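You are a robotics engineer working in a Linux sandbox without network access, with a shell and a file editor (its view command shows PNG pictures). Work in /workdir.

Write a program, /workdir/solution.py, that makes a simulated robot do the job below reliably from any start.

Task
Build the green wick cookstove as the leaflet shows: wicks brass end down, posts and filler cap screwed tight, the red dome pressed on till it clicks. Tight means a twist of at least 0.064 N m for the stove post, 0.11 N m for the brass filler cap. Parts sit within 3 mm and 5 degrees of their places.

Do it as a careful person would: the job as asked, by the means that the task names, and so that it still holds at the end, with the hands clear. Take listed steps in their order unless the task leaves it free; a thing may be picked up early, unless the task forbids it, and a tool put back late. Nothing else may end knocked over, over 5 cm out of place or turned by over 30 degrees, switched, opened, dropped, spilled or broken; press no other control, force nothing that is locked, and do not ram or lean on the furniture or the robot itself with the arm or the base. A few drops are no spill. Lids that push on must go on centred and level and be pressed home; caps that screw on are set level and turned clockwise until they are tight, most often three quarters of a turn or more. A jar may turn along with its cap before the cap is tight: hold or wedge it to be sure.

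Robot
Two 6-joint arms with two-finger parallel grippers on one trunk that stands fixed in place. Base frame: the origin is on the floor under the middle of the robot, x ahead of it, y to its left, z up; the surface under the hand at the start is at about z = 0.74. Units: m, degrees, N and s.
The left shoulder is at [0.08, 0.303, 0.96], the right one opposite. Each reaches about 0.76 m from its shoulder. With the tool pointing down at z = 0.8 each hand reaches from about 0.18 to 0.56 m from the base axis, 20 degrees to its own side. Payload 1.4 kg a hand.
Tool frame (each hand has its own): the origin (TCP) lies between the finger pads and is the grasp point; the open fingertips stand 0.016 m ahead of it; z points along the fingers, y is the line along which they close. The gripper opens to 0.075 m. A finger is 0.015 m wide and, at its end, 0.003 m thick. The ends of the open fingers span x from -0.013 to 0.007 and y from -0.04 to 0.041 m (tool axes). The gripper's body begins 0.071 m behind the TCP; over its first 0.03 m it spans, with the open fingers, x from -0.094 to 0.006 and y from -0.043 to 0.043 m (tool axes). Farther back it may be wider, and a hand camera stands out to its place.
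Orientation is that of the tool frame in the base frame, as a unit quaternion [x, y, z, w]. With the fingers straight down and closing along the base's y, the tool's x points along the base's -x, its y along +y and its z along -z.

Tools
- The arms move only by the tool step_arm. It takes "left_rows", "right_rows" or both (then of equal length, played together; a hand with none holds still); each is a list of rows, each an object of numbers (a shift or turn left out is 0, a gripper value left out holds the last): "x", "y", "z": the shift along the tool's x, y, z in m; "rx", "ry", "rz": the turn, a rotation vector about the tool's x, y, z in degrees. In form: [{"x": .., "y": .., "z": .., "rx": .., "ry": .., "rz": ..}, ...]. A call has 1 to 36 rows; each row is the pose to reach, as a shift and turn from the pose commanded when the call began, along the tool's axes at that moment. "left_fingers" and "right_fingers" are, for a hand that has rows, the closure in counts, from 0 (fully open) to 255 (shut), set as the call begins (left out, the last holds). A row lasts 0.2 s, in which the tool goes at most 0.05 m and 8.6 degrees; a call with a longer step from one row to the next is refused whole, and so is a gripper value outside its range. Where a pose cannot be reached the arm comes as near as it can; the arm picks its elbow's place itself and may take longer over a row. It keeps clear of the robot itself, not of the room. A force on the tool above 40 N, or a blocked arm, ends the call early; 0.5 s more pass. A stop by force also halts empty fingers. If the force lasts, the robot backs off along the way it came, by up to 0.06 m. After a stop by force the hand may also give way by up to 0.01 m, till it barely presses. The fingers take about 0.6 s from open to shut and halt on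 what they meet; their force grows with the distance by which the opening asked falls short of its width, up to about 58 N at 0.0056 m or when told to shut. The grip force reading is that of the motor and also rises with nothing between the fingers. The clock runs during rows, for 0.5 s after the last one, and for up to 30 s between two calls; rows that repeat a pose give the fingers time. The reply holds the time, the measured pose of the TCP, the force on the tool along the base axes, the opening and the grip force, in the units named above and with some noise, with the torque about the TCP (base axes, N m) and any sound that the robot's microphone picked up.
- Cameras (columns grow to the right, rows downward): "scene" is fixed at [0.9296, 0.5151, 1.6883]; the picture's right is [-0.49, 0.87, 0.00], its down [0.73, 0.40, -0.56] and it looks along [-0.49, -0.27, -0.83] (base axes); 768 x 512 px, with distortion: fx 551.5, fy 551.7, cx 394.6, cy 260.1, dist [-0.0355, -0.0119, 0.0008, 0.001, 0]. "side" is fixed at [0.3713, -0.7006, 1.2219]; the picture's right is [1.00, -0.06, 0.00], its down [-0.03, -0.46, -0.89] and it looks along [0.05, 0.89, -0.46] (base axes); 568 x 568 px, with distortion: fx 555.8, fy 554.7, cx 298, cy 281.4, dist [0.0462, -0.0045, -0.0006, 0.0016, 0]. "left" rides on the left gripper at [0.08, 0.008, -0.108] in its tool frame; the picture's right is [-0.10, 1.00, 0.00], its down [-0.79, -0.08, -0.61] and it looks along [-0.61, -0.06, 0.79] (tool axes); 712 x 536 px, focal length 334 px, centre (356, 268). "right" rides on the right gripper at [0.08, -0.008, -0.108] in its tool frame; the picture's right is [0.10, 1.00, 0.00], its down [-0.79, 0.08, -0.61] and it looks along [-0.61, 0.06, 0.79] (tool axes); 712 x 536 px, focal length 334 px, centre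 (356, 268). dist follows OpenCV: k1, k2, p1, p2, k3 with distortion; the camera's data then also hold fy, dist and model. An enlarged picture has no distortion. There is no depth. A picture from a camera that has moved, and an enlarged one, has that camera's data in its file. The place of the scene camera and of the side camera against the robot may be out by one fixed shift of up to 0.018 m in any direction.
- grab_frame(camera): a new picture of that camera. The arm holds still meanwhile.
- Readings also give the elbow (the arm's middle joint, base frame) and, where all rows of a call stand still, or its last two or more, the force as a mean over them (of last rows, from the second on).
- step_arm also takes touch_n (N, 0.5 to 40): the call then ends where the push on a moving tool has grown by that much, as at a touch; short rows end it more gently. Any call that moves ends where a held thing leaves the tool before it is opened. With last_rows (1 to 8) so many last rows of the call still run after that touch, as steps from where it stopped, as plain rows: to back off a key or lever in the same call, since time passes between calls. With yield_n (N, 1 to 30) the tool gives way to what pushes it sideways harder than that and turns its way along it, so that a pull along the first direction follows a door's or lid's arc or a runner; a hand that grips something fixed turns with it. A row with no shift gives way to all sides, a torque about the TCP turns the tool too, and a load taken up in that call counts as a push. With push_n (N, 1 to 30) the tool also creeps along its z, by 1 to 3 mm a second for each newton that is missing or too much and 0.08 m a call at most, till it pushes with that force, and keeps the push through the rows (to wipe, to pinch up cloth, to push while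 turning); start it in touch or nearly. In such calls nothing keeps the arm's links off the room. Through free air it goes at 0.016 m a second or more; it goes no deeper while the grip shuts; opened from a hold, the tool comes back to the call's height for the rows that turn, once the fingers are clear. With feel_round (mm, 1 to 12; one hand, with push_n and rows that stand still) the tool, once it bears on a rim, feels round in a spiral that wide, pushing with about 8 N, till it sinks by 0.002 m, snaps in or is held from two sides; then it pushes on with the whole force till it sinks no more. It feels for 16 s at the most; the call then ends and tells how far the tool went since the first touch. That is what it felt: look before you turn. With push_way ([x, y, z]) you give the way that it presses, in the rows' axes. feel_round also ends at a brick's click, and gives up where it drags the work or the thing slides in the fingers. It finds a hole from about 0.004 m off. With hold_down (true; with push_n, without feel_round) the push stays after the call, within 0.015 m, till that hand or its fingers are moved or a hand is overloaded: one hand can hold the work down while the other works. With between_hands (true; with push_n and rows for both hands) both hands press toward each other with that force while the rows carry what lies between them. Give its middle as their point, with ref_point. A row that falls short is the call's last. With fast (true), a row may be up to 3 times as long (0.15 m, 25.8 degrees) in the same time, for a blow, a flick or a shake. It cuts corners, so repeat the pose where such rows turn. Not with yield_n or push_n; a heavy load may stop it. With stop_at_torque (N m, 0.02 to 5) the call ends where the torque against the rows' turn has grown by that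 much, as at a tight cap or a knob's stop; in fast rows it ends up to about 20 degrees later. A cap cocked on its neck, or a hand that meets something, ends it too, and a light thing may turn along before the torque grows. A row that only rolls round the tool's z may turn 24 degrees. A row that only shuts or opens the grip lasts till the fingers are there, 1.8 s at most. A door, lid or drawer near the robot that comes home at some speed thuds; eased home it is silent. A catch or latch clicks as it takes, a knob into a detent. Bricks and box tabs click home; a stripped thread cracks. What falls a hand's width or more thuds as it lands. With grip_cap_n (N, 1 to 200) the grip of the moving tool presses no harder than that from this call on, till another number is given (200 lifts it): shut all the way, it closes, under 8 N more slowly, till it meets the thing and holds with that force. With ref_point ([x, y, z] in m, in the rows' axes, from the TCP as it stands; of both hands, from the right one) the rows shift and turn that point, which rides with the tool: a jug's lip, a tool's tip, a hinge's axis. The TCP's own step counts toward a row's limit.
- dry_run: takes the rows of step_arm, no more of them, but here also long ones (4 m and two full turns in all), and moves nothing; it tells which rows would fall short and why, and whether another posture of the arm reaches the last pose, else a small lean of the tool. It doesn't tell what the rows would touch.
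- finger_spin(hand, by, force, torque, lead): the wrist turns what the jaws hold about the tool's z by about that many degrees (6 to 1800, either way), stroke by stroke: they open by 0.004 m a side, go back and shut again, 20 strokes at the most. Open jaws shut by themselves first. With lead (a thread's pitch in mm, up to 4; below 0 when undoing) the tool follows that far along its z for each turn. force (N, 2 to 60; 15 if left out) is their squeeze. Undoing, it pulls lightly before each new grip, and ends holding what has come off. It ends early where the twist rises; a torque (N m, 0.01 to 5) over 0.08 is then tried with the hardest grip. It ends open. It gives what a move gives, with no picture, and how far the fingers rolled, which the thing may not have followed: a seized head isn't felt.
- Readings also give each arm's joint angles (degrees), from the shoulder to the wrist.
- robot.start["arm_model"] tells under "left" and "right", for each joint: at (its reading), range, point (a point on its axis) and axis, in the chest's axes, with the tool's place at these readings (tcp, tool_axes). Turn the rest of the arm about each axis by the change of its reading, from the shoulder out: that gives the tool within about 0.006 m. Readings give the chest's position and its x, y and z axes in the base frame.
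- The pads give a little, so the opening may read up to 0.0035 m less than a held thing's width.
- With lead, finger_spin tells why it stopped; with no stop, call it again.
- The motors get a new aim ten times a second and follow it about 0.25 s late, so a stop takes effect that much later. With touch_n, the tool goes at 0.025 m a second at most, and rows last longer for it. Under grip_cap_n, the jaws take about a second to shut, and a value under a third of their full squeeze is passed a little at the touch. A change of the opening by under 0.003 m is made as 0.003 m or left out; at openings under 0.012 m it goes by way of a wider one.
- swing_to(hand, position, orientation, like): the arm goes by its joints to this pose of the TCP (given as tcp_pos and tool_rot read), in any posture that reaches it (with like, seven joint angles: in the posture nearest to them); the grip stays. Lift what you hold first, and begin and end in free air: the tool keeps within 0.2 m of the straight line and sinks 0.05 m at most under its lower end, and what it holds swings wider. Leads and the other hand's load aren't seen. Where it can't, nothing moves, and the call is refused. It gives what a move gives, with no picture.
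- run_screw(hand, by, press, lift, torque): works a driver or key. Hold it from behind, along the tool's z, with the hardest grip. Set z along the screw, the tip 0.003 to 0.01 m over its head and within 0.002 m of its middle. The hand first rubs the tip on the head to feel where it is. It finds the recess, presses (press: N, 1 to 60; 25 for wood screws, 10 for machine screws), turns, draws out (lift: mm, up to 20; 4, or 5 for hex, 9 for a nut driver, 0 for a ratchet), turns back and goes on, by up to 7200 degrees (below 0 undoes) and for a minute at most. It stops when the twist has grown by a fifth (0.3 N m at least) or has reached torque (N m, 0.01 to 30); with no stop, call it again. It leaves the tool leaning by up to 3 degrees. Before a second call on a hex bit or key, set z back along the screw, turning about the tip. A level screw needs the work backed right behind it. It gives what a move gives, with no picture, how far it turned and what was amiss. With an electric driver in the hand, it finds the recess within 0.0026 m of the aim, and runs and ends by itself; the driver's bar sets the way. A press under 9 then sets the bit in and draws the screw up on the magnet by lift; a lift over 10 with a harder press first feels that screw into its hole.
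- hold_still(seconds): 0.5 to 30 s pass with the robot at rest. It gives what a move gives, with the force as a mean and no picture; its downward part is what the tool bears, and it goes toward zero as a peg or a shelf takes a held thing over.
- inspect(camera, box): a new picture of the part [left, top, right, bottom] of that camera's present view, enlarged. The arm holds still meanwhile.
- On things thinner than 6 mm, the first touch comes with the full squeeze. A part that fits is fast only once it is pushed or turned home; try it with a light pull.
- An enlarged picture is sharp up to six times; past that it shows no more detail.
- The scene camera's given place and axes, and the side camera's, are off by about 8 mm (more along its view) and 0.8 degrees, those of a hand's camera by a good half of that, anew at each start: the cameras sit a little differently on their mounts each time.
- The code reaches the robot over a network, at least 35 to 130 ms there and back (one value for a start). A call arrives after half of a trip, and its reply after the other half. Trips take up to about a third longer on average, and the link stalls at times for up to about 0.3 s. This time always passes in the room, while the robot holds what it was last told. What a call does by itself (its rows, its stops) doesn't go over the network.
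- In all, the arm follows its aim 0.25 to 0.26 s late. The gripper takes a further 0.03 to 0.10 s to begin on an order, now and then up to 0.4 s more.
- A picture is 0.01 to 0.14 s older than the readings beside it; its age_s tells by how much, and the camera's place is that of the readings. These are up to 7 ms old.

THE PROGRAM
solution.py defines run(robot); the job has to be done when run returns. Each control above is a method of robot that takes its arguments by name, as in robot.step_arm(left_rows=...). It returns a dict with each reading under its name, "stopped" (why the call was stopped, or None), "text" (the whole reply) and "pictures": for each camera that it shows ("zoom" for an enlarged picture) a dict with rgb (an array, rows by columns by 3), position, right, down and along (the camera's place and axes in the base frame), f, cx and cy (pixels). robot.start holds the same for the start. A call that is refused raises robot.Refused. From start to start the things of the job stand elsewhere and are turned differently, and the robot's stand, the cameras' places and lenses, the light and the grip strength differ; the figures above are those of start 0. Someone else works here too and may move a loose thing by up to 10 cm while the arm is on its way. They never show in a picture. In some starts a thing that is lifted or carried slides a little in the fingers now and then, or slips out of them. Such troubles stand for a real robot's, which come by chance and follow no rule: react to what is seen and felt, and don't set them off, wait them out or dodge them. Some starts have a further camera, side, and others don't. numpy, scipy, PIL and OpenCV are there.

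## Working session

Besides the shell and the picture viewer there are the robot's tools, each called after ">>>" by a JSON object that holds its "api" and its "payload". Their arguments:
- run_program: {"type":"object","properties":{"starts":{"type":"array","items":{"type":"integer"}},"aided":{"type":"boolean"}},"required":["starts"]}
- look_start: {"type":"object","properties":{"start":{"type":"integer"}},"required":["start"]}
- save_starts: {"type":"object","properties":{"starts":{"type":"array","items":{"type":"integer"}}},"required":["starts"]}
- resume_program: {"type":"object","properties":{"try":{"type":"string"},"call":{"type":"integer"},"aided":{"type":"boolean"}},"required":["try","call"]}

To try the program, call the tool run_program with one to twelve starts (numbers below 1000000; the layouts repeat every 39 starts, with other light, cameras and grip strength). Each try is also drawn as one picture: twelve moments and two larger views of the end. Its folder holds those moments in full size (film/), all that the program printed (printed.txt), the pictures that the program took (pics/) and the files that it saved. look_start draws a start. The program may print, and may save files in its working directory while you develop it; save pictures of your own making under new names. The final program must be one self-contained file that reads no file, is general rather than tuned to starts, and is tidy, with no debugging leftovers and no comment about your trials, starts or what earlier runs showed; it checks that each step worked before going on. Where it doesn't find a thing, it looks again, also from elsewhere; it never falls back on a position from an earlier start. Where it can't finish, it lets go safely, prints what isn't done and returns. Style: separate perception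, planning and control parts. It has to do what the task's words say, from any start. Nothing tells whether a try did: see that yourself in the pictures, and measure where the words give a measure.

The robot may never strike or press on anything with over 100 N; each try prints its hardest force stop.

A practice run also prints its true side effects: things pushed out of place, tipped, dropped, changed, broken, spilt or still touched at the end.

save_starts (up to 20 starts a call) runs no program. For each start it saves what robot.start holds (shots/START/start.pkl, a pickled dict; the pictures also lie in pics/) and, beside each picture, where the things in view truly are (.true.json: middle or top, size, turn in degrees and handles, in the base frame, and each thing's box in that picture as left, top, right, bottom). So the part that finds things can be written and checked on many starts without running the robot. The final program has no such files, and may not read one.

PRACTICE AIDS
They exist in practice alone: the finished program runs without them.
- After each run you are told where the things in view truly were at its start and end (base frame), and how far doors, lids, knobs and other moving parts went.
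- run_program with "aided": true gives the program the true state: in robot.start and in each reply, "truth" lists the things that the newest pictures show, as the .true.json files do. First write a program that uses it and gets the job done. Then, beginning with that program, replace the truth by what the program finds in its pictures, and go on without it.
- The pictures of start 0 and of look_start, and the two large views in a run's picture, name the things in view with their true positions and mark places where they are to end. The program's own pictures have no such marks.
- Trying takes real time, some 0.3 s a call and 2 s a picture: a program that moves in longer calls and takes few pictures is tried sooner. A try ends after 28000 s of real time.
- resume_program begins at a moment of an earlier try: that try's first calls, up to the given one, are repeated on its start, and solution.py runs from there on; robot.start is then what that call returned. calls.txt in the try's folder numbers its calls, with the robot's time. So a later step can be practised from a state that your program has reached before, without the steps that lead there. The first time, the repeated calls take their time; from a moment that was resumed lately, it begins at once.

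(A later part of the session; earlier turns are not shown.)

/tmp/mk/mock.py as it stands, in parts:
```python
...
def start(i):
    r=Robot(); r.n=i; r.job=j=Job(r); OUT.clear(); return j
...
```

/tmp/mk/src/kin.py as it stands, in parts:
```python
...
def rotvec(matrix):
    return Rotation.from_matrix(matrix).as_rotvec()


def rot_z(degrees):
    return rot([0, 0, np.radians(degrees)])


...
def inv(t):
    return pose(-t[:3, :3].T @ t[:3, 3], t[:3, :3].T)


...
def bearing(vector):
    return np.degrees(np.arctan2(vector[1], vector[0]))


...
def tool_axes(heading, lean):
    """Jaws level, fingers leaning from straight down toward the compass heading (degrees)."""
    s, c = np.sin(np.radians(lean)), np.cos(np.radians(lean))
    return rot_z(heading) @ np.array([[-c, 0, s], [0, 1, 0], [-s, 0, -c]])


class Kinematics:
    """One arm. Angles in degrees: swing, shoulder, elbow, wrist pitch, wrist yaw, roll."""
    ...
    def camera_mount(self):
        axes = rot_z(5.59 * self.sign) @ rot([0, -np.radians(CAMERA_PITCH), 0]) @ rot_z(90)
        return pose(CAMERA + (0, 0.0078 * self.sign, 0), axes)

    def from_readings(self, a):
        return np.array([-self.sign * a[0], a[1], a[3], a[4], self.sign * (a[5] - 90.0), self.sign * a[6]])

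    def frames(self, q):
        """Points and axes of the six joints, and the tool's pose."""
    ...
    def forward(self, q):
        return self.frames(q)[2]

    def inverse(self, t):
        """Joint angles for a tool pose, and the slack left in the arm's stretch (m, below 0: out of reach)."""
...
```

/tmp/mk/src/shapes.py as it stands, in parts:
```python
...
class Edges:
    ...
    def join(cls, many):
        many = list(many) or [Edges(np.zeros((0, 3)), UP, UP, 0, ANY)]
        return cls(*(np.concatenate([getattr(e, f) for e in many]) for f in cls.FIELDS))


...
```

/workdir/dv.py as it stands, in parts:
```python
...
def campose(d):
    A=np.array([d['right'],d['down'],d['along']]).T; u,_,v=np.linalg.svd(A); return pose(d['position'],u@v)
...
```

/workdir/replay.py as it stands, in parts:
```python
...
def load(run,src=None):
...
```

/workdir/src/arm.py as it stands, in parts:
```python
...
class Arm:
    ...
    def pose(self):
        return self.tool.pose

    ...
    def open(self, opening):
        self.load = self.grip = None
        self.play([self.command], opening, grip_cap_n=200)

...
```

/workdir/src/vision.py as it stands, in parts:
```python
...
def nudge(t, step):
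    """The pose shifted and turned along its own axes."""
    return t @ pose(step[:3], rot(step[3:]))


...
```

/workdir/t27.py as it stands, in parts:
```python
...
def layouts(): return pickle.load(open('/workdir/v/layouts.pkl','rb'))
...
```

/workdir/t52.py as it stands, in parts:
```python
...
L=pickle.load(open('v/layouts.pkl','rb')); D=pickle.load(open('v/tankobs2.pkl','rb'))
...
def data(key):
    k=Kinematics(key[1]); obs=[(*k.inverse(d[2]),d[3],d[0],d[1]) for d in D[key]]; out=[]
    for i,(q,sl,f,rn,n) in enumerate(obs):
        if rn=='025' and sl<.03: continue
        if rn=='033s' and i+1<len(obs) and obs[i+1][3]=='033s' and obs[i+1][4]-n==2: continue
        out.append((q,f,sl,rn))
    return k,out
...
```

```bash
cd /workdir; cat > t54.py <<'E'
from dv import *
from parts import *
import re,collections,os
from scipy.optimize import least_squares
np.set_printoptions(precision=1,suppress=True,linewidth=220)
K={s:Kinematics(s) for s in ('left','right')}; L=pickle.load(open('v/layouts.pkl','rb'))
D=collections.defaultdict(list,pickle.load(open('v/allobs.pkl','rb')))
for run in sorted(glob.glob('runs/02[4-9]_*')+glob.glob('runs/03[1-9]_*')):
    if not os.path.exists(run+'/log.pkl'): continue
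    st=int(run.split('start')[1]); log=pickle.load(open(run+'/log.pkl','rb')); last={}; n=0
    for nm,kw,r,p in log:
        if p: last[kw['camera']]=list(p.values())[0]
        if nm=='note' and kw=='observe' and r['score']>.6 and r['name'] in ('wick block','post block','red dome','filler cap','flame spreader'):
            s=min(last,key=lambda s:np.linalg.norm(last[s]['position']-r['camera'][:3,3])); t=campose(last[s])@inv(K[s].camera_mount())
            c=(r['camera']@r['fit'])[:3,3]; T=L[st].get(r['name'])
            if T is not None and np.linalg.norm(c-T[:3,3])<.022 and abs(c[2]-.74)<.003: D[st,s].append((run[5:8],r['n'],t,r['fit'],r['name'],T[:3,3],0))
pickle.dump(dict(D),open('v/allobs2.pkl','wb'))
UU=np.r_[[1e-3]*3,[np.pi/180]*3]
def jac(k,q):
    p,a,t=k.frames(q); return np.c_[np.cross(a,t[:3,3]-p),a].T
def model(name,k,q,J,x):
    c=x[6:9]*1e-3
    if name=='A': c=0*c
    if name=='R': c=rot_z(q[0])@c
    return k.forward(q+x[:6]+np.degrees(J@c))
for key in [(s,a) for s in (3,4,21,6,12,0) for a in ('left','right')]:
    k=K[key[1]]; M=k.camera_mount(); obs=D[key]; tanks=[d for d in obs if d[4]=='tank']; obs=[d for d in obs if d[4]!='tank']+tanks[::max(1,len(tanks)//20)]
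    obs=[(k.inverse(d[2])[0],d[3],d[4],d[5]) for d in obs]
    Js=[(J.T@np.linalg.inv(J@J.T+.03**2*np.eye(6)))[:,:3] for o in obs for J in [jac(k,o[0])]]
    print(key,len(obs),'swings',sorted(set(int(round(o[0][0]/10))*10 for o in obs)))
    for name in 'ACR':
        def res(x,raw=False):
            m=nudge(M,x[9:15]*UU); R=[]
            for (q,f,nm,at),J in zip(obs,Js):
                p=model(name,k,q,J,x)@m@f; R.append(np.r_[(p[:3,3]-at)*1e3,np.degrees(p[:2,2])*(nm in('tank','wick block','post block'))])
            R=np.array(R)
            if raw: return R
            R=(R/[.8,.8,.8,.2,.2]).ravel(); R=np.sign(R)*np.sqrt(8*(np.sqrt(1+R**2/4)-1))
            return np.r_[R,x[:6]/[.6,.6,.6,3,3,3],x[6:9]/15,x[9:12]/4.5,x[12:15]/.4]
        s=least_squares(res,np.zeros(15)); R=res(s.x,True); x=s.x
        print(' ',name,'cost %.0f'%s.cost,'rms',np.sqrt((R**2).mean(0)),'d',x[:6],'c',x[6:9],'mount',x[9:15])
E
time python t54.py
```

```text
(3, 'left') 43 swings [-50, -40, -30, -20, -10, 0, 10, 20, 30]
  A cost 421 rms [1.6 3.7 1.8 0.2 0.4] d [-0.3  0.9 -0.7  0.6  1.7  0.6] c [-0. -0. -0.] mount [ 1.4 -0.3 -4.9  0.5 -0.1 -0.1]
  C cost 220 rms [1.2 1.6 1.6 0.2 0.3] d [-0.4  0.3  0.3  0.8  1.5  0.2] c [ 7.4 -2.1  2.1] mount [ 1.6 -2.9 -5.2 -0.1  0.  -0. ]
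  R cost 406 rms [1.5 3.7 1.6 0.2 0.4] d [-0.3  0.5 -0.2  0.7  1.7  0.4] c [ 5.1 -0.8  0.6] mount [ 0.9 -1.9 -6.2  0.2 -0.1 -0.1]
(3, 'right') 32 swings [10, 30, 40, 50]
  A cost 65 rms [0.6 1.  1.2 0.1 0.1] d [ 0.2  0.3 -0.2 -0.6 -0.5  2. ] c [-0.  0. -0.] mount [-1.1  1.9 -2.9  0.1 -0.2 -0.1]
  C cost 63 rms [0.6 1.  1.2 0.1 0.1] d [-0.   0.3 -0.4 -0.3 -0.7  2. ] c [-3.2  2.8 -1.5] mount [-3.3  2.2 -2.4  0.1 -0.1 -0. ]
  R cost 64 rms [0.7 0.9 1.2 0.1 0.1] d [ 0.   0.3 -0.2 -0.6 -0.7  2. ] c [-0.7  2.9  0.5] mount [-2.4  1.6 -2.4  0.1 -0.   0. ]
(4, 'left') 42 swings [-40, -30, -20, -10, 0, 10, 20, 30]
  A cost 132 rms [0.9 1.4 1.2 0.1 0.2] d [ 0.3  0.7 -0.7  1.   0.   2.2] c [-0.  0. -0.] mount [-2.9 -1.8 -1.4 -0.3  0.1  0.1]
  C cost 91 rms [0.7 0.8 1.  0.2 0.2] d [-0.1  0.6 -0.2  0.8  0.1  2.1] c [4.  0.9 1.4] mount [-1.8 -2.7 -2.9 -0.5  0.1  0.1]
  R cost 126 rms [0.8 1.4 1.1 0.1 0.2] d [ 0.6  0.6 -0.7  1.2  0.1  2. ] c [ 1.3 -2.3 -1.6] mount [-2.5 -1.1 -2.6 -0.4  0.   0. ]
(4, 'right') 25 swings [20, 30, 40, 50, 60]
  A cost 150 rms [2.7 3.7 2.2 0.1 0.1] d [ 0.1 -0.3  1.   0.3 -1.2  2.8] c [-0. -0. -0.] mount [-0.5  2.   5.1  0.2  0.1  0. ]
  C cost 95 rms [2.1 2.3 1.1 0.1 0.2] d [ 0.3  0.5  0.2  1.5 -0.6  3.5] c [15.5  0.1 -2.9] mount [ 3.5  2.6 -6.2 -0.9  0.  -0.1]
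  R cost 121 rms [2.1 3.4 1.3 0.1 0.1] d [ 0.1  0.3 -0.2  1.9 -1.2  3. ] c [ 9.8  3.3 -6.7] mount [-3.6  3.8 -4.4 -0.8  0.2  0.1]
(21, 'left') 44 swings [-50, -40, -30, -20, -10, 0, 10]
  A cost 137 rms [1.7 1.4 0.8 0.2 0.1] d [-0.   0.   0.3 -0.5  0.1  1.8] c [0. 0. 0.] mount [ 2.  -1.3  2.7 -0.3  0.1 -0. ]
  C cost 131 rms [1.8 1.2 0.9 0.2 0.1] d [ 0.   0.1  0.5 -0.6  0.   1.8] c [2.5 0.4 2. ] mount [ 0.8 -2.2  1.5 -0.4  0.1  0. ]
  R cost 136 rms [1.7 1.4 0.8 0.2 0.1] d [-0.   0.   0.4 -0.7  0.1  1.9] c [-0.9  0.1  1.2] mount [ 2.1 -1.7  3.4 -0.3  0.1 -0. ]
(21, 'right') 36 swings [0, 10, 20, 30, 40, 50, 60]
  A cost 172 rms [1.1 1.8 2.  0.1 0.1] d [-0.3 -0.   1.  -1.1  0.4  2.3] c [-0.  0.  0.] mount [ 4.4 -1.3  0.4  0.4  0.1 -0. ]
  C cost 165 rms [1.2 1.6 1.8 0.2 0.1] d [-0.4 -0.1  1.1 -0.7  0.6  2.5] c [2.2 2.4 0.4] mount [ 4.7 -2.2 -0.4  0.1  0.1 -0.1]
  R cost 145 rms [1.2 1.3 1.8 0.1 0.1] d [-1.1 -0.3  1.2 -0.3  0.1  2.5] c [ 6.6  8.8 -2.3] mount [ 4.9 -0.9 -2.6 -0.2  0.4  0.1]
(6, 'left') 35 swings [-50, -30, -20, -10, 0, 10, 20, 30, 40]
  A cost 229 rms [1.7 4.  1.1 0.2 0.2] d [-0.8 -0.2  0.8 -1.3  1.8 -0. ] c [ 0. -0.  0.] mount [ -0.3   5.6 -10.9   0.    0.1   0.1]
  C cost 188 rms [1.1 4.4 1.  0.2 0.2] d [-0.6  0.1  0.3 -1.2  1.8  0. ] c [-4.2 -1.3 -3.3] mount [  0.3   8.8 -10.8   0.2   0.1   0.1]
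  R cost 194 rms [1.4 4.  0.9 0.2 0.1] d [-0.7  0.7 -0.3 -1.5  1.7  0.1] c [-8.4 -0.1 -1.4] mount [-0.1  9.2 -9.6  0.4  0.1  0.1]
(6, 'right') 22 swings [20, 30, 40, 50, 60]
  A cost 37 rms [0.7 0.8 0.9 0.1 0.1] d [ 0.   0.5  0.2  0.1 -0.1  0.3] c [ 0.  0. -0.] mount [  3.3  -1.  -10.3   0.1  -0.3  -0.3]
  C cost 33 rms [0.5 0.7 0.8 0.1 0.1] d [-0.3  0.3  0.6  0.  -0.1  0.3] c [0.4 6.1 0.7] mount [  3.2  -1.3 -13.1   0.   -0.2  -0.3]
  R cost 36 rms [0.7 0.8 0.8 0.1 0.1] d [-0.1  0.4  0.2  0.3 -0.1  0.3] c [ 1.6  1.  -1.6] mount [  3.2  -0.2 -11.1   0.1  -0.2  -0.3]
(12, 'left') 44 swings [-70, -40, -30, -20, -10, 0, 10, 20]
  A cost 650 rms [2.3 6.2 3.3 0.1 0.3] d [-0.2  1.7 -1.4  3.4  2.1 -0. ] c [ 0. -0.  0.] mount [3.3 4.1 8.7 0.6 0.1 0. ]
  C cost 167 rms [1.6 2.4 0.9 0.2 0.2] d [-0.7  0.2  0.3  3.9  2.   0.1] c [18.8 -2.  -3.2] mount [ 0.5  0.9  1.5 -0.   0.3  0.2]
  R cost 484 rms [2.  6.3 1.  0.2 0.2] d [-1.5  0.2  0.1  4.   2.   0.6] c [14.6 11.7 -5.5] mount [ 2.6  3.6  2.9 -0.1  0.6  0.4]
(12, 'right') 35 swings [20, 30, 40, 50]
  A cost 184 rms [2.3 1.5 2.1 0.2 0.1] d [-0.3  0.   0.2  1.4  1.   3. ] c [-0.  0. -0.] mount [ 0.9 -0.7 10.3  1.2 -0.6 -0.6]
  C cost 112 rms [1.1 1.7 1.4 0.1 0.2] d [0.  0.2 0.3 1.4 1.5 3.2] c [14.6 -0.7 -3.2] mount [ 5.3  3.5  0.2  0.9 -0.8 -0.8]
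  R cost 126 rms [1.  1.6 1.5 0.2 0.1] d [0.1 0.4 0.2 1.8 1.  2.8] c [14.1 -5.  -5.2] mount [ 3.2  5.5 -2.3  0.4 -0.8 -0.8]
(0, 'left') 21 swings [-60, -40, -30, -20, -10, 10, 20]
  A cost 132 rms [4.1 1.6 0.7 0.1 0.2] d [ 0.2  0.2 -0.5 -0.3 -1.6 -4. ] c [-0. -0. -0.] mount [-0.6 -0.   2.9 -0.2 -0.   0.1]
  C cost 116 rms [4.5 1.3 0.6 0.1 0.2] d [ 0.   0.3 -0.3 -0.8 -1.5 -3.9] c [-3.4  1.8  2.6] mount [ 0.2 -0.4  5.5 -0.1 -0.   0.1]
  R cost 123 rms [4.2 1.5 0.6 0.1 0.2] d [ 0.3  0.4 -0.7 -0.6 -1.5 -3.9] c [-3.5 -1.3 -0.1] mount [-0.3  0.8  3.9 -0.1 -0.1  0. ]
(0, 'right') 25 swings [10, 30, 40, 50, 60]
  A cost 127 rms [2.3 2.4 1.3 0.1 0.1] d [-0.5  0.2 -0.2  0.8  0.6  1.2] c [-0.  0. -0.] mount [-2.7  0.8  2.5  0.6  0.1  0.1]
  C cost 105 rms [2.3 1.6 1.1 0.1 0.1] d [-0.2  0.3  0.3  0.5  0.9  1.2] c [ 7.3 -2.3  3. ] mount [-0.5 -0.5  0.1  0.3 -0.1 -0.1]
  R cost 118 rms [2.1 2.5 1.  0.1 0.1] d [-0.5  0.2 -0.1  1.2  0.7  1.3] c [ 5.4 -1.6 -0.7] mount [-2.2  0.2 -0.9  0.1  0.   0. ]
real	0m20.940s
user	0m21.032s
sys	0m0.076s
```

```bash
cd /workdir; cat > t55.py <<'E'
from dv import *
from parts import *
from scipy.optimize import least_squares
np.set_printoptions(precision=1,suppress=True,linewidth=220)
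K={s:Kinematics(s) for s in ('left','right')}; D=pickle.load(open('v/allobs2.pkl','rb'))
UU=np.r_[[1e-3]*3,[np.pi/180]*3]
def jac(k,q):
    p,a,t=k.frames(q); return np.c_[np.cross(a,t[:3,3]-p),a].T
from collections import defaultdict
tot=defaultdict(float)
for key in [(s,a) for s in (3,4,21,6,12,0,1) for a in ('left','right')]:
    k=K[key[1]]; M=k.camera_mount(); obs=D[key]; tanks=[d for d in obs if d[4]=='tank']; obs=[d for d in obs if d[4]!='tank']+tanks[::max(1,len(tanks)//15)]
    obs=[(k.inverse(d[2])[0],d[3],d[4],d[5]) for d in obs]
    Js=[(J.T@np.linalg.inv(J@J.T+.03**2*np.eye(6)))[:,:3] for o in obs for J in [jac(k,o[0])]]
    s0=pickle.load(open('shots/%d/start.pkl'%key[0],'rb')); q0=k.from_readings(s0[key[1]+'_joint angles'])
    refs={'start':q0}
    for y in (-.1,0,.1,.2,.3,.45): refs['y%.2f'%y]=k.inverse(pose([.33,y*k.sign,.9],tool_axes(0,0)))[0]
    out=[]
    for name,qr in refs.items():
        Jr=jac(k,qr)[:3]*np.pi/180
        def res(x,raw=False):
            m=nudge(M,x[9:15]*UU); R=[]; c=x[6:9]*1e-3-Jr@x[:6]
            for (q,f,nm,at),J in zip(obs,Js):
                p=k.forward(q+x[:6]+np.degrees(J@c))@m@f; R.append(np.r_[(p[:3,3]-at)*1e3,np.degrees(p[:2,2])*(nm in('tank','wick block','post block'))])
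            R=np.array(R)
            R=(R/[1,1,1,.2,.2]).ravel(); R=np.sign(R)*np.sqrt(2*(np.sqrt(1+R**2)-1))
            return np.r_[R,x[:6]/[.6,.6,.6,3,3,3],x[6:9]/1.5,x[9:12]/4.5,x[12:15]/.4]
        s=least_squares(res,np.zeros(15)); out.append('%s %.0f %s'%(name,s.cost,s.x[6:9])); tot[key[1],name]+=s.cost
    print(key,'sw0 %.0f'%q0[0],' '.join(out))
print({k:round(v) for k,v in tot.items()})
E
time python t55.py
```

```text
(3, 'left') sw0 51 start 110 [ 2.  -2.7  1.1] y-0.10 113 [ 4.4  1.9 -0.8] y0.00 113 [ 4.5  2.  -0.4] y0.10 112 [ 4.1  2.  -0. ] y0.20 110 [3.2 1.6 0.3] y0.30 108 [2.1 0.5 0.6] y0.45 108 [ 1.6 -1.6  0.8]
(3, 'right') sw0 48 start 29 [-0.2 -0.3 -0.5] y-0.10 29 [-0.1 -0.4 -0.6] y0.00 29 [-0.2 -0.5 -0.6] y0.10 29 [-0.4 -0.6 -0.6] y0.20 29 [-0.5 -0.9 -0.5] y0.30 30 [-0.7 -1.2 -0.4] y0.45 30 [-1.  -1.4 -0.3]
(4, 'left') sw0 40 start 48 [ 1.8 -1.9  0.2] y-0.10 47 [ 0.9  1.2 -0.8] y0.00 46 [ 1.   0.9 -0.5] y0.10 46 [ 0.9  0.5 -0.2] y0.20 46 [ 0.8 -0.1  0.1] y0.30 46 [ 0.7 -0.8  0.2] y0.45 47 [ 1.1 -1.9  0. ]
(4, 'right') sw0 32 start 59 [ 1.8 -3.3 -2.3] y-0.10 61 [ 1.7 -3.6 -2.2] y0.00 60 [ 1.7 -3.4 -2.2] y0.10 59 [ 1.8 -3.1 -2.2] y0.20 56 [ 1.7 -2.7 -2.1] y0.30 53 [ 1.5 -1.7 -1.8] y0.45 52 [ 1.7  0.2 -1.5]
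(21, 'left') sw0 44 start 75 [ 1.7 -0.6 -0.1] y-0.10 77 [ 2.  -1.7 -0.5] y0.00 76 [ 2.  -1.2 -0.3] y0.10 76 [ 1.9 -1.  -0.2] y0.20 76 [ 1.8 -1.  -0.1] y0.30 75 [ 1.6 -1.  -0.1] y0.45 75 [ 1.5 -1.  -0.1]
(21, 'right') sw0 -23 start 73 [-0.3  0.5 -1.9] y-0.10 73 [ 2.1  0.1 -1.6] y0.00 72 [ 0.7 -0.8 -1.5] y0.10 72 [-0.3 -0.6 -1.5] y0.20 72 [-1.  -0.3 -1.6] y0.30 73 [-1.2  0.1 -1.7] y0.45 73 [-0.9  0.6 -1.8]
(6, 'left') sw0 7 start 102 [-0.5  1.3 -2. ] y-0.10 108 [-1.1 -3.8 -2.7] y0.00 106 [-0.7 -2.9 -2.8] y0.10 104 [-0.3 -1.9 -2.7] y0.20 103 [-0.1 -0.6 -2.5] y0.30 102 [-0.5  0.7 -2.2] y0.45 103 [-1.6  1.6 -2. ]
(6, 'right') sw0 49 start 24 [-0.1  0.9 -1. ] y-0.10 24 [ 0.2  0.9 -1.1] y0.00 24 [-0.4  0.7 -1. ] y0.10 24 [-0.9  0.7 -0.9] y0.20 24 [-1.1  0.8 -0.9] y0.30 25 [-1.1  0.9 -0.9] y0.45 25 [-0.9  1.1 -1. ]
(12, 'left') sw0 43 start 97 [ 4.5 -8.3 -1.4] y-0.10 104 [ 4.9  8.  -2.4] y0.00 99 [ 4.7  7.8 -2.3] y0.10 90 [ 3.9  6.8 -1.9] y0.20 77 [ 2.2  4.4 -1.5] y0.30 71 [ 0.8  0.4 -1.2] y0.45 82 [ 1.9 -6.1 -1.3]
(12, 'right') sw0 42 start 44 [ 1.7 -1.9 -2.7] y-0.10 47 [ 2.2 -2.3 -2.3] y0.00 45 [ 1.6 -2.3 -2.7] y0.10 42 [ 1.2 -2.  -2.7] y0.20 39 [ 0.8 -1.3 -2.5] y0.30 38 [ 0.7 -0.1 -2.1] y0.45 40 [ 1.1  1.5 -1.7]
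(0, 'left') sw0 8 start 59 [0.9 0.5 0.7] y-0.10 61 [-2.4 -1.1  1.1] y0.00 61 [-2.2 -1.2  1.2] y0.10 59 [-1.4 -1.   1.2] y0.20 59 [-0.3 -0.6  1.1] y0.30 58 [0.6 0.1 0.9] y0.45 60 [1.  1.7 0.5]
(0, 'right') sw0 49 start 59 [ 2.  -2.2 -0.2] y-0.10 60 [ 2.1 -2.6 -0.3] y0.00 59 [ 1.7 -2.4 -0.3] y0.10 58 [ 1.4 -2.  -0.1] y0.20 57 [ 1.  -1.3  0.1] y0.30 56 [ 1.  -0.5  0.2] y0.45 56 [1.2 0.4 0.1]
(1, 'left') sw0 36 start 49 [ 0.3 -1.1  0.3] y-0.10 60 [ 1.6  5.4 -0.8] y0.00 61 [ 0.6  5.9 -0.9] y0.10 59 [-0.1  5.4 -0.6] y0.20 55 [-0.8  4.3 -0.2] y0.30 51 [-1.   2.3  0.1] y0.45 49 [-0.3 -0.7  0.3]
(1, 'right') sw0 30 start 16 [-1.4 -2.4 -0.8] y-0.10 18 [ 1.4 -3.6 -0.7] y0.00 17 [ 0.1 -3.3 -1. ] y0.10 16 [-1.2 -2.8 -1.1] y0.20 15 [-1.5 -2.2 -1.1] y0.30 14 [-0.9 -1.1 -1.1] y0.45 13 [-0.   0.7 -1.2]
{('left', 'start'): 540, ('left', 'y-0.10'): 570, ('left', 'y0.00'): 562, ('left', 'y0.10'): 545, ('left', 'y0.20'): 524, ('left', 'y0.30'): 511, ('left', 'y0.45'): 523, ('right', 'start'): 303, ('right', 'y-0.10'): 311, ('right', 'y0.00'): 306, ('right', 'y0.10'): 299, ('right', 'y0.20'): 293, ('right', 'y0.30'): 288, ('right', 'y0.45'): 290}
real	0m39.863s
user	0m39.999s
sys	0m0.040s
```

```bash
cd /workdir; cat > t56.py <<'E'
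from t52 import *
A=pickle.load(open('v/allobs2.pkl','rb'))
tot={}
for key in [(30,'left'),(30,'right'),(33,'left'),(33,'right'),(12,'left'),(12,'right')]:
    k,obs=data(key); T=L[key[0]]['tank']; M=k.camera_mount(); b=bearing(T[:3,3]-k.base)
    extra=[(k.inverse(d[2]),d[3],d[5]) for d in A[key] if d[4]!='tank']
    Jr=jac(k,k.inverse(pose([.33,.3*k.sign,.95],tool_axes(0,0)))[0])[0][:3]*np.pi/180*1e3
    print(key,len(obs),len(extra),'bearing %.0f'%b)
    x=np.zeros(24)
    for it,lam in enumerate((.02,0,.01,.02,.03,.04,.06)):
        G=[(J.T@np.linalg.inv(J@J.T+lam**2*np.eye(6)))[:,:3] for q in [o[0] for o in obs]+[e[0][0] for e in extra] for J in [jac(k,q)[0]]]
        def res(x,raw=False):
            m=nudge(M,x[12:18]*UU); tk=nudge(T,x[18:24]*UU*[.3,.3,.1,.02,.02,.7]); R=[]; c=(x[6:9]-Jr@x[:6])*1e-3
            for (q,f,sl,rn),g in zip(obs,G):
                p=k.forward(q+x[:6]+np.degrees(g@c))@m@f; R.append(np.r_[rot_z(-b)@(p-tk)[:3,3]*1e3,np.degrees(rotvec(p[:3,:3]@tk[:3,:3].T))])
            R=np.array(R)
            if raw: return R
            E=[(k.forward(q+x[:6]+np.degrees(g@c))@m@f)[:3,3]*1e3-at*1e3 for ((q,sl),f,at),g in zip(extra,G[len(obs):])]
            R=np.r_[(R/[.7,.7,.7,.15,.15,.2]).ravel(),np.ravel(E)/1.2]; R=np.sign(R)*np.sqrt(8*(np.sqrt(1+R**2/4)-1))
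            return np.r_[R,x[:6]/[.6,.6,.6,3,3,3],x[6:12]/2.5,x[12:15]/4.5,x[15:18]/.4,x[18:24]]
        s=least_squares(res,x); R=res(s.x,True); x=s.x
        if it==0:
            bad=abs(R[:,3:]).max(1)>.7
            for o,r in zip(obs,R):
                if abs(r[3:]).max()>.7: print('   out',o[3],'%.0f'%(o[2]*1e3),o[0],r)
            obs=[o for o,v in zip(obs,bad) if not v]; continue
        tot[lam]=tot.get(lam,0)+s.cost
        near=np.array([o[2]<.008 for o in obs])
        print(' ',lam,'cost %.0f'%s.cost,'near rms',np.sqrt((R[near,:3]**2).mean(0)),'d',x[:6],'c',x[6:9]-Jr@x[:6],x[6:9],'mount',x[12:15])
print(tot)
E
time python t56.py 2>&1 | grep -v Warn
```

```text
(30, 'left') 45 0 bearing -30
   out 026 5 [-30.86  50.    30.32  80.23   0.8    4.26] [ 9.3   0.19  8.08 -0.93 -1.68 -0.08]
   out 026 5 [-30.88  50.43  30.05  80.82   0.82   4.29] [13.19  0.2  11.08 -1.33 -2.42 -0.06]
   out 026 8 [-30.95  50.98  33.86  68.88   0.97   4.4 ] [10.8  -0.6   8.25 -0.88 -1.59 -0.06]
   out 026 8 [-30.93  51.24  33.81  69.43   0.96   4.37] [ 8.17 -0.43  5.79 -0.72 -1.31 -0.09]
   out 026 3 [-30.89  60.86  27.    57.79   1.03   4.5 ] [10.35 -0.41  7.93 -0.99 -1.89  0.14]
   out 026 4 [-30.76  51.53  27.61  81.26   0.8    4.15] [ 8.67 -0.69  7.91 -0.99 -1.76 -0.18]
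   out 026 4 [-30.76  51.6   28.01  81.15   0.82   4.16] [16.66 -0.51 13.59 -1.7  -3.03 -0.16]
  0 cost 139 near rms [0.83 0.66 0.46] d [ 0.6   0.01  0.85  2.55 -1.21 -4.5 ] c [10.98 -4.    0.55] [-3.72 -1.22 -0.59] mount [-2.47  3.7   9.32]
  0.01 cost 138 near rms [0.92 0.66 0.41] d [ 0.63 -0.01  0.92  2.5  -1.21 -4.51] c [11.18 -4.46  0.9 ] [-3.68 -1.52 -0.47] mount [-2.49  3.59  9.22]
  0.02 cost 137 near rms [1.06 0.66 0.35] d [ 0.72 -0.05  1.03  2.45 -1.22 -4.53] c [11.38 -5.4   1.05] [-3.74 -2.08 -0.55] mount [-2.52  3.72  8.96]
  0.03 cost 138 near rms [1.06 0.65 0.37] d [ 0.84 -0.13  1.1   2.44 -1.22 -4.54] c [11.47 -6.62  0.48] [-3.96 -2.74 -1.06] mount [-2.51  4.29  8.54]
  0.04 cost 141 near rms [1.03 0.65 0.37] d [ 0.97 -0.21  1.14  2.48 -1.22 -4.56] c [11.54 -8.05 -0.54] [-4.22 -3.52 -1.81] mount [-2.49  5.06  8.02]
  0.06 cost 149 near rms [0.89 0.68 0.27] d [ 1.22 -0.38  1.09  2.68 -1.22 -4.59] c [ 11.89 -10.87  -3.23] [-4.43 -5.15 -3.45] mount [-2.44  6.63  6.94]
(30, 'right') 43 0 bearing 41
  0 cost 180 near rms [1.89 0.74 2.14] d [-0.34  0.46  1.05  0.49  0.59  1.66] c [ 5.78 -0.74  5.83] [-1.33 -1.88  0.38] mount [ 2.05 -2.22  2.28]
  0.01 cost 180 near rms [1.95 0.74 2.18] d [-0.34  0.45  0.99  0.55  0.59  1.65] c [ 5.62 -0.77  5.14] [-1.44 -1.94 -0.  ] mount [ 2.01 -1.81  2.25]
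  0.02 cost 178 near rms [1.98 0.73 2.18] d [-0.39  0.4   0.97  0.61  0.6   1.65] c [ 5.39 -0.37  3.93] [-1.8  -1.76 -0.82] mount [ 1.96 -1.    2.08]
  0.03 cost 177 near rms [1.95 0.73 2.15] d [-0.5   0.33  1.02  0.61  0.6   1.66] c [5.05 0.67 3.14] [-2.41 -1.21 -1.5 ] mount [ 1.93 -0.33  1.8 ]
  0.04 cost 178 near rms [1.96 0.74 2.14] d [-0.63  0.28  1.05  0.63  0.6   1.67] c [4.48 1.91 2.42] [-3.13 -0.61 -2.08] mount [1.9  0.28 1.54]
  0.06 cost 179 near rms [2.04 0.75 2.15] d [-0.88  0.24  1.01  0.69  0.6   1.7 ] c [3.36 4.15 1.35] [-4.33  0.46 -2.83] mount [1.88 1.13 1.13]
(33, 'left') 56 0 bearing -31
   out 026 3 [-31.01  53.39  25.19  84.68   0.21  -1.3 ] [ 5.44  0.06  4.49 -0.51 -0.9  -0.09]
  0 cost 128 near rms [0.72 0.59 0.45] d [ 0.27  0.27  0.13  1.43 -0.66  1.31] c [6.11 0.44 0.13] [-0.52 -1.2  -0.4 ] mount [-5.49  0.87 -4.48]
  0.01 cost 126 near rms [0.7  0.59 0.44] d [ 0.32  0.24  0.2   1.38 -0.66  1.31] c [ 6.07 -0.02  0.32] [-0.73 -1.43 -0.38] mount [-5.49  0.85 -4.48]
  0.02 cost 122 near rms [0.69 0.6  0.41] d [ 0.47  0.16  0.33  1.32 -0.66  1.3 ] c [ 5.74 -1.27  0.31] [-1.39 -1.98 -0.57] mount [-5.5   1.07 -4.56]
  0.03 cost 119 near rms [0.7  0.59 0.4 ] d [ 0.69  0.09  0.43  1.28 -0.67  1.28] c [ 5.06 -3.1  -0.  ] [-2.36 -2.75 -0.94] mount [-5.52  1.47 -4.72]
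  0.04 cost 117 near rms [0.71 0.59 0.39] d [ 0.93  0.03  0.5   1.26 -0.67  1.26] c [ 4.31 -5.03 -0.39] [-3.32 -3.56 -1.33] mount [-5.56  1.88 -4.93]
  0.06 cost 115 near rms [0.67 0.57 0.36] d [ 1.2  -0.05  0.56  1.26 -0.66  1.22] c [ 3.68 -7.53 -1.14] [-4.23 -4.73 -1.97] mount [-5.63  2.56 -5.37]
(33, 'right') 54 0 bearing 40
   out 026 9 [38.79 48.36 34.63 84.35  1.13  2.74] [-11.52  -0.98  -9.6   -1.06   1.36  -0.09]
   out 026 5 [38.98 54.41 29.26 77.72  1.3   2.66] [-18.68   0.85 -17.01  -1.81   2.26   0.01]
   out 026 4 [39.   54.4  28.84 77.83  1.31  2.66] [-16.34   1.05 -13.17  -1.65   2.03   0.05]
   out 026 4 [38.92 61.31 28.54 63.73  1.4   2.58] [-18.33  -0.3  -16.77  -1.92   2.33  -0.13]
   out 026 4 [38.95 61.33 28.25 63.71  1.37  2.57] [-18.91  -0.32 -16.3   -2.14   2.52  -0.16]
   out 026 3 [38.86 53.53 26.47 88.69  1.56  2.73] [-20.02  -0.42 -17.68  -1.97   2.39  -0.04]
   out 026 4 [38.86 52.9  27.15 88.13  1.55  2.73] [-22.    -0.53 -17.09  -2.15   2.61  -0.04]
  0 cost 92 near rms [0.46 0.72 0.53] d [ 0.15  0.08  0.58 -3.25 -1.52 -2.84] c [-12.65   0.32   4.6 ] [-1.79 -1.2  -0.36] mount [-0.23 -0.76 -3.22]
  0.01 cost 92 near rms [0.45 0.72 0.61] d [ 0.16  0.13  0.35 -3.08 -1.53 -2.86] c [-13.19  -0.06   3.04] [-1.94 -1.56 -1.12] mount [-0.34  0.05 -3.3 ]
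  0.02 cost 108 near rms [1.72 0.73 1.24] d [ 0.1   0.3  -0.05 -2.87 -1.54 -2.86] c [-14.79  -0.53   2.72] [-2.6  -2.32 -0.61] mount [-0.41 -0.26 -2.75]
  0.03 cost 131 near rms [2.66 0.73 1.77] d [ 0.05  0.47  0.12 -3.15 -1.55 -2.85] c [-15.35  -0.5    7.52] [-2.79 -2.54  2.63] mount [-0.11 -3.21 -1.77]
  0.04 cost 144 near rms [2.65 0.74 1.75] d [ 0.13  0.55  0.5  -3.56 -1.55 -2.84] c [-14.35  -0.85  11.89] [-1.89 -2.53  4.95] mount [ 0.24 -5.32 -1.5 ]
  0.06 cost 153 near rms [2.31 0.76 1.49] d [ 0.33  0.6   1.12 -4.17 -1.55 -2.84] c [-12.02  -1.6   16.7 ] [ 0.08 -2.35  6.83] mount [ 0.63 -6.66 -1.95]
(12, 'left') 19 10 bearing -24
  0 cost 89 near rms [0.93 0.56 0.9 ] d [-0.69  0.04 -0.03  4.28  1.97 -0.22] c [17.76 -1.36 -5.71] [-0.04  1.29 -2.48] mount [0.81 1.3  1.64]
  0.01 cost 83 near rms [0.45 0.5  0.6 ] d [-0.73 -0.03  0.27  4.05  1.97 -0.3 ] c [18.55 -1.2  -3.7 ] [ 0.29  1.3  -1.44] mount [0.96 0.35 2.02]
  0.02 cost 80 near rms [0.6 0.4 0.4] d [-0.78 -0.13  0.67  3.75  1.97 -0.41] c [19.84 -1.12 -1.22] [ 0.96  1.22 -0.19] mount [ 1.17 -0.69  2.36]
  0.03 cost 80 near rms [1.27 0.35 0.7 ] d [-0.78 -0.17  0.76  3.69  1.96 -0.42] c [20.4  -1.2  -1.73] [ 1.4   1.13 -0.89] mount [1.24 0.16 1.96]
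  0.04 cost 80 near rms [1.6  0.3  0.87] d [-0.77 -0.22  0.81  3.65  1.95 -0.42] c [20.93 -1.3  -2.92] [ 1.83  1.03 -2.09] mount [1.3  1.47 1.41]
  0.06 cost 88 near rms [2.1  0.23 1.16] d [-0.73 -0.28  0.71  3.76  1.93 -0.37] c [21.85 -1.86 -6.01] [ 2.8   0.62 -4.45] mount [1.35 3.93 0.34]
(12, 'right') 19 1 bearing 37
  0 cost 85 near rms [0.86 0.7  0.46] d [-0.51  1.79 -1.98  2.41  1.41  4.01] c [ 6.03 -2.12  4.76] [ 4.95 -3.51  5.93] mount [ 5.21 -1.16  6.34]
  0.01 cost 85 near rms [0.84 0.71 0.45] d [-0.52  1.77 -1.9   2.35  1.41  4.01] c [ 6.11 -1.99  4.99] [ 4.91 -3.4   5.91] mount [ 5.21 -1.08  6.33]
  0.02 cost 83 near rms [0.78 0.74 0.45] d [-0.54  1.71 -1.71  2.19  1.42  4.01] c [ 6.2  -1.66  5.46] [ 4.78 -3.16  5.8 ] mount [ 5.18 -0.78  6.34]
  0.03 cost 81 near rms [0.72 0.77 0.45] d [-0.57  1.66 -1.49  1.99  1.41  4.02] c [ 6.24 -1.17  5.99] [ 4.62 -2.86  5.65] mount [ 5.12 -0.32  6.33]
  0.04 cost 79 near rms [0.65 0.8  0.46] d [-0.62  1.63 -1.3   1.81  1.39  4.04] c [ 6.22 -0.51  6.59] [ 4.49 -2.5   5.56] mount [5.08 0.2  6.28]
  0.06 cost 77 near rms [0.52 0.83 0.47] d [-0.76  1.64 -1.09  1.55  1.34  4.07] c [5.98 1.12 7.62] [ 4.32 -1.73  5.59] mount [5.08 1.15 6.12]
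{0: np.float64(713.6395327105714), 0.01: np.float64(703.5268440614286), 0.02: np.float64(708.4781855565576), 0.03: np.float64(726.4220217877787), 0.04: np.float64(738.7241155350506), 0.06: np.float64(761.1006587613235)}
real	0m40.996s
user	0m41.008s
sys	0m0.090s
```

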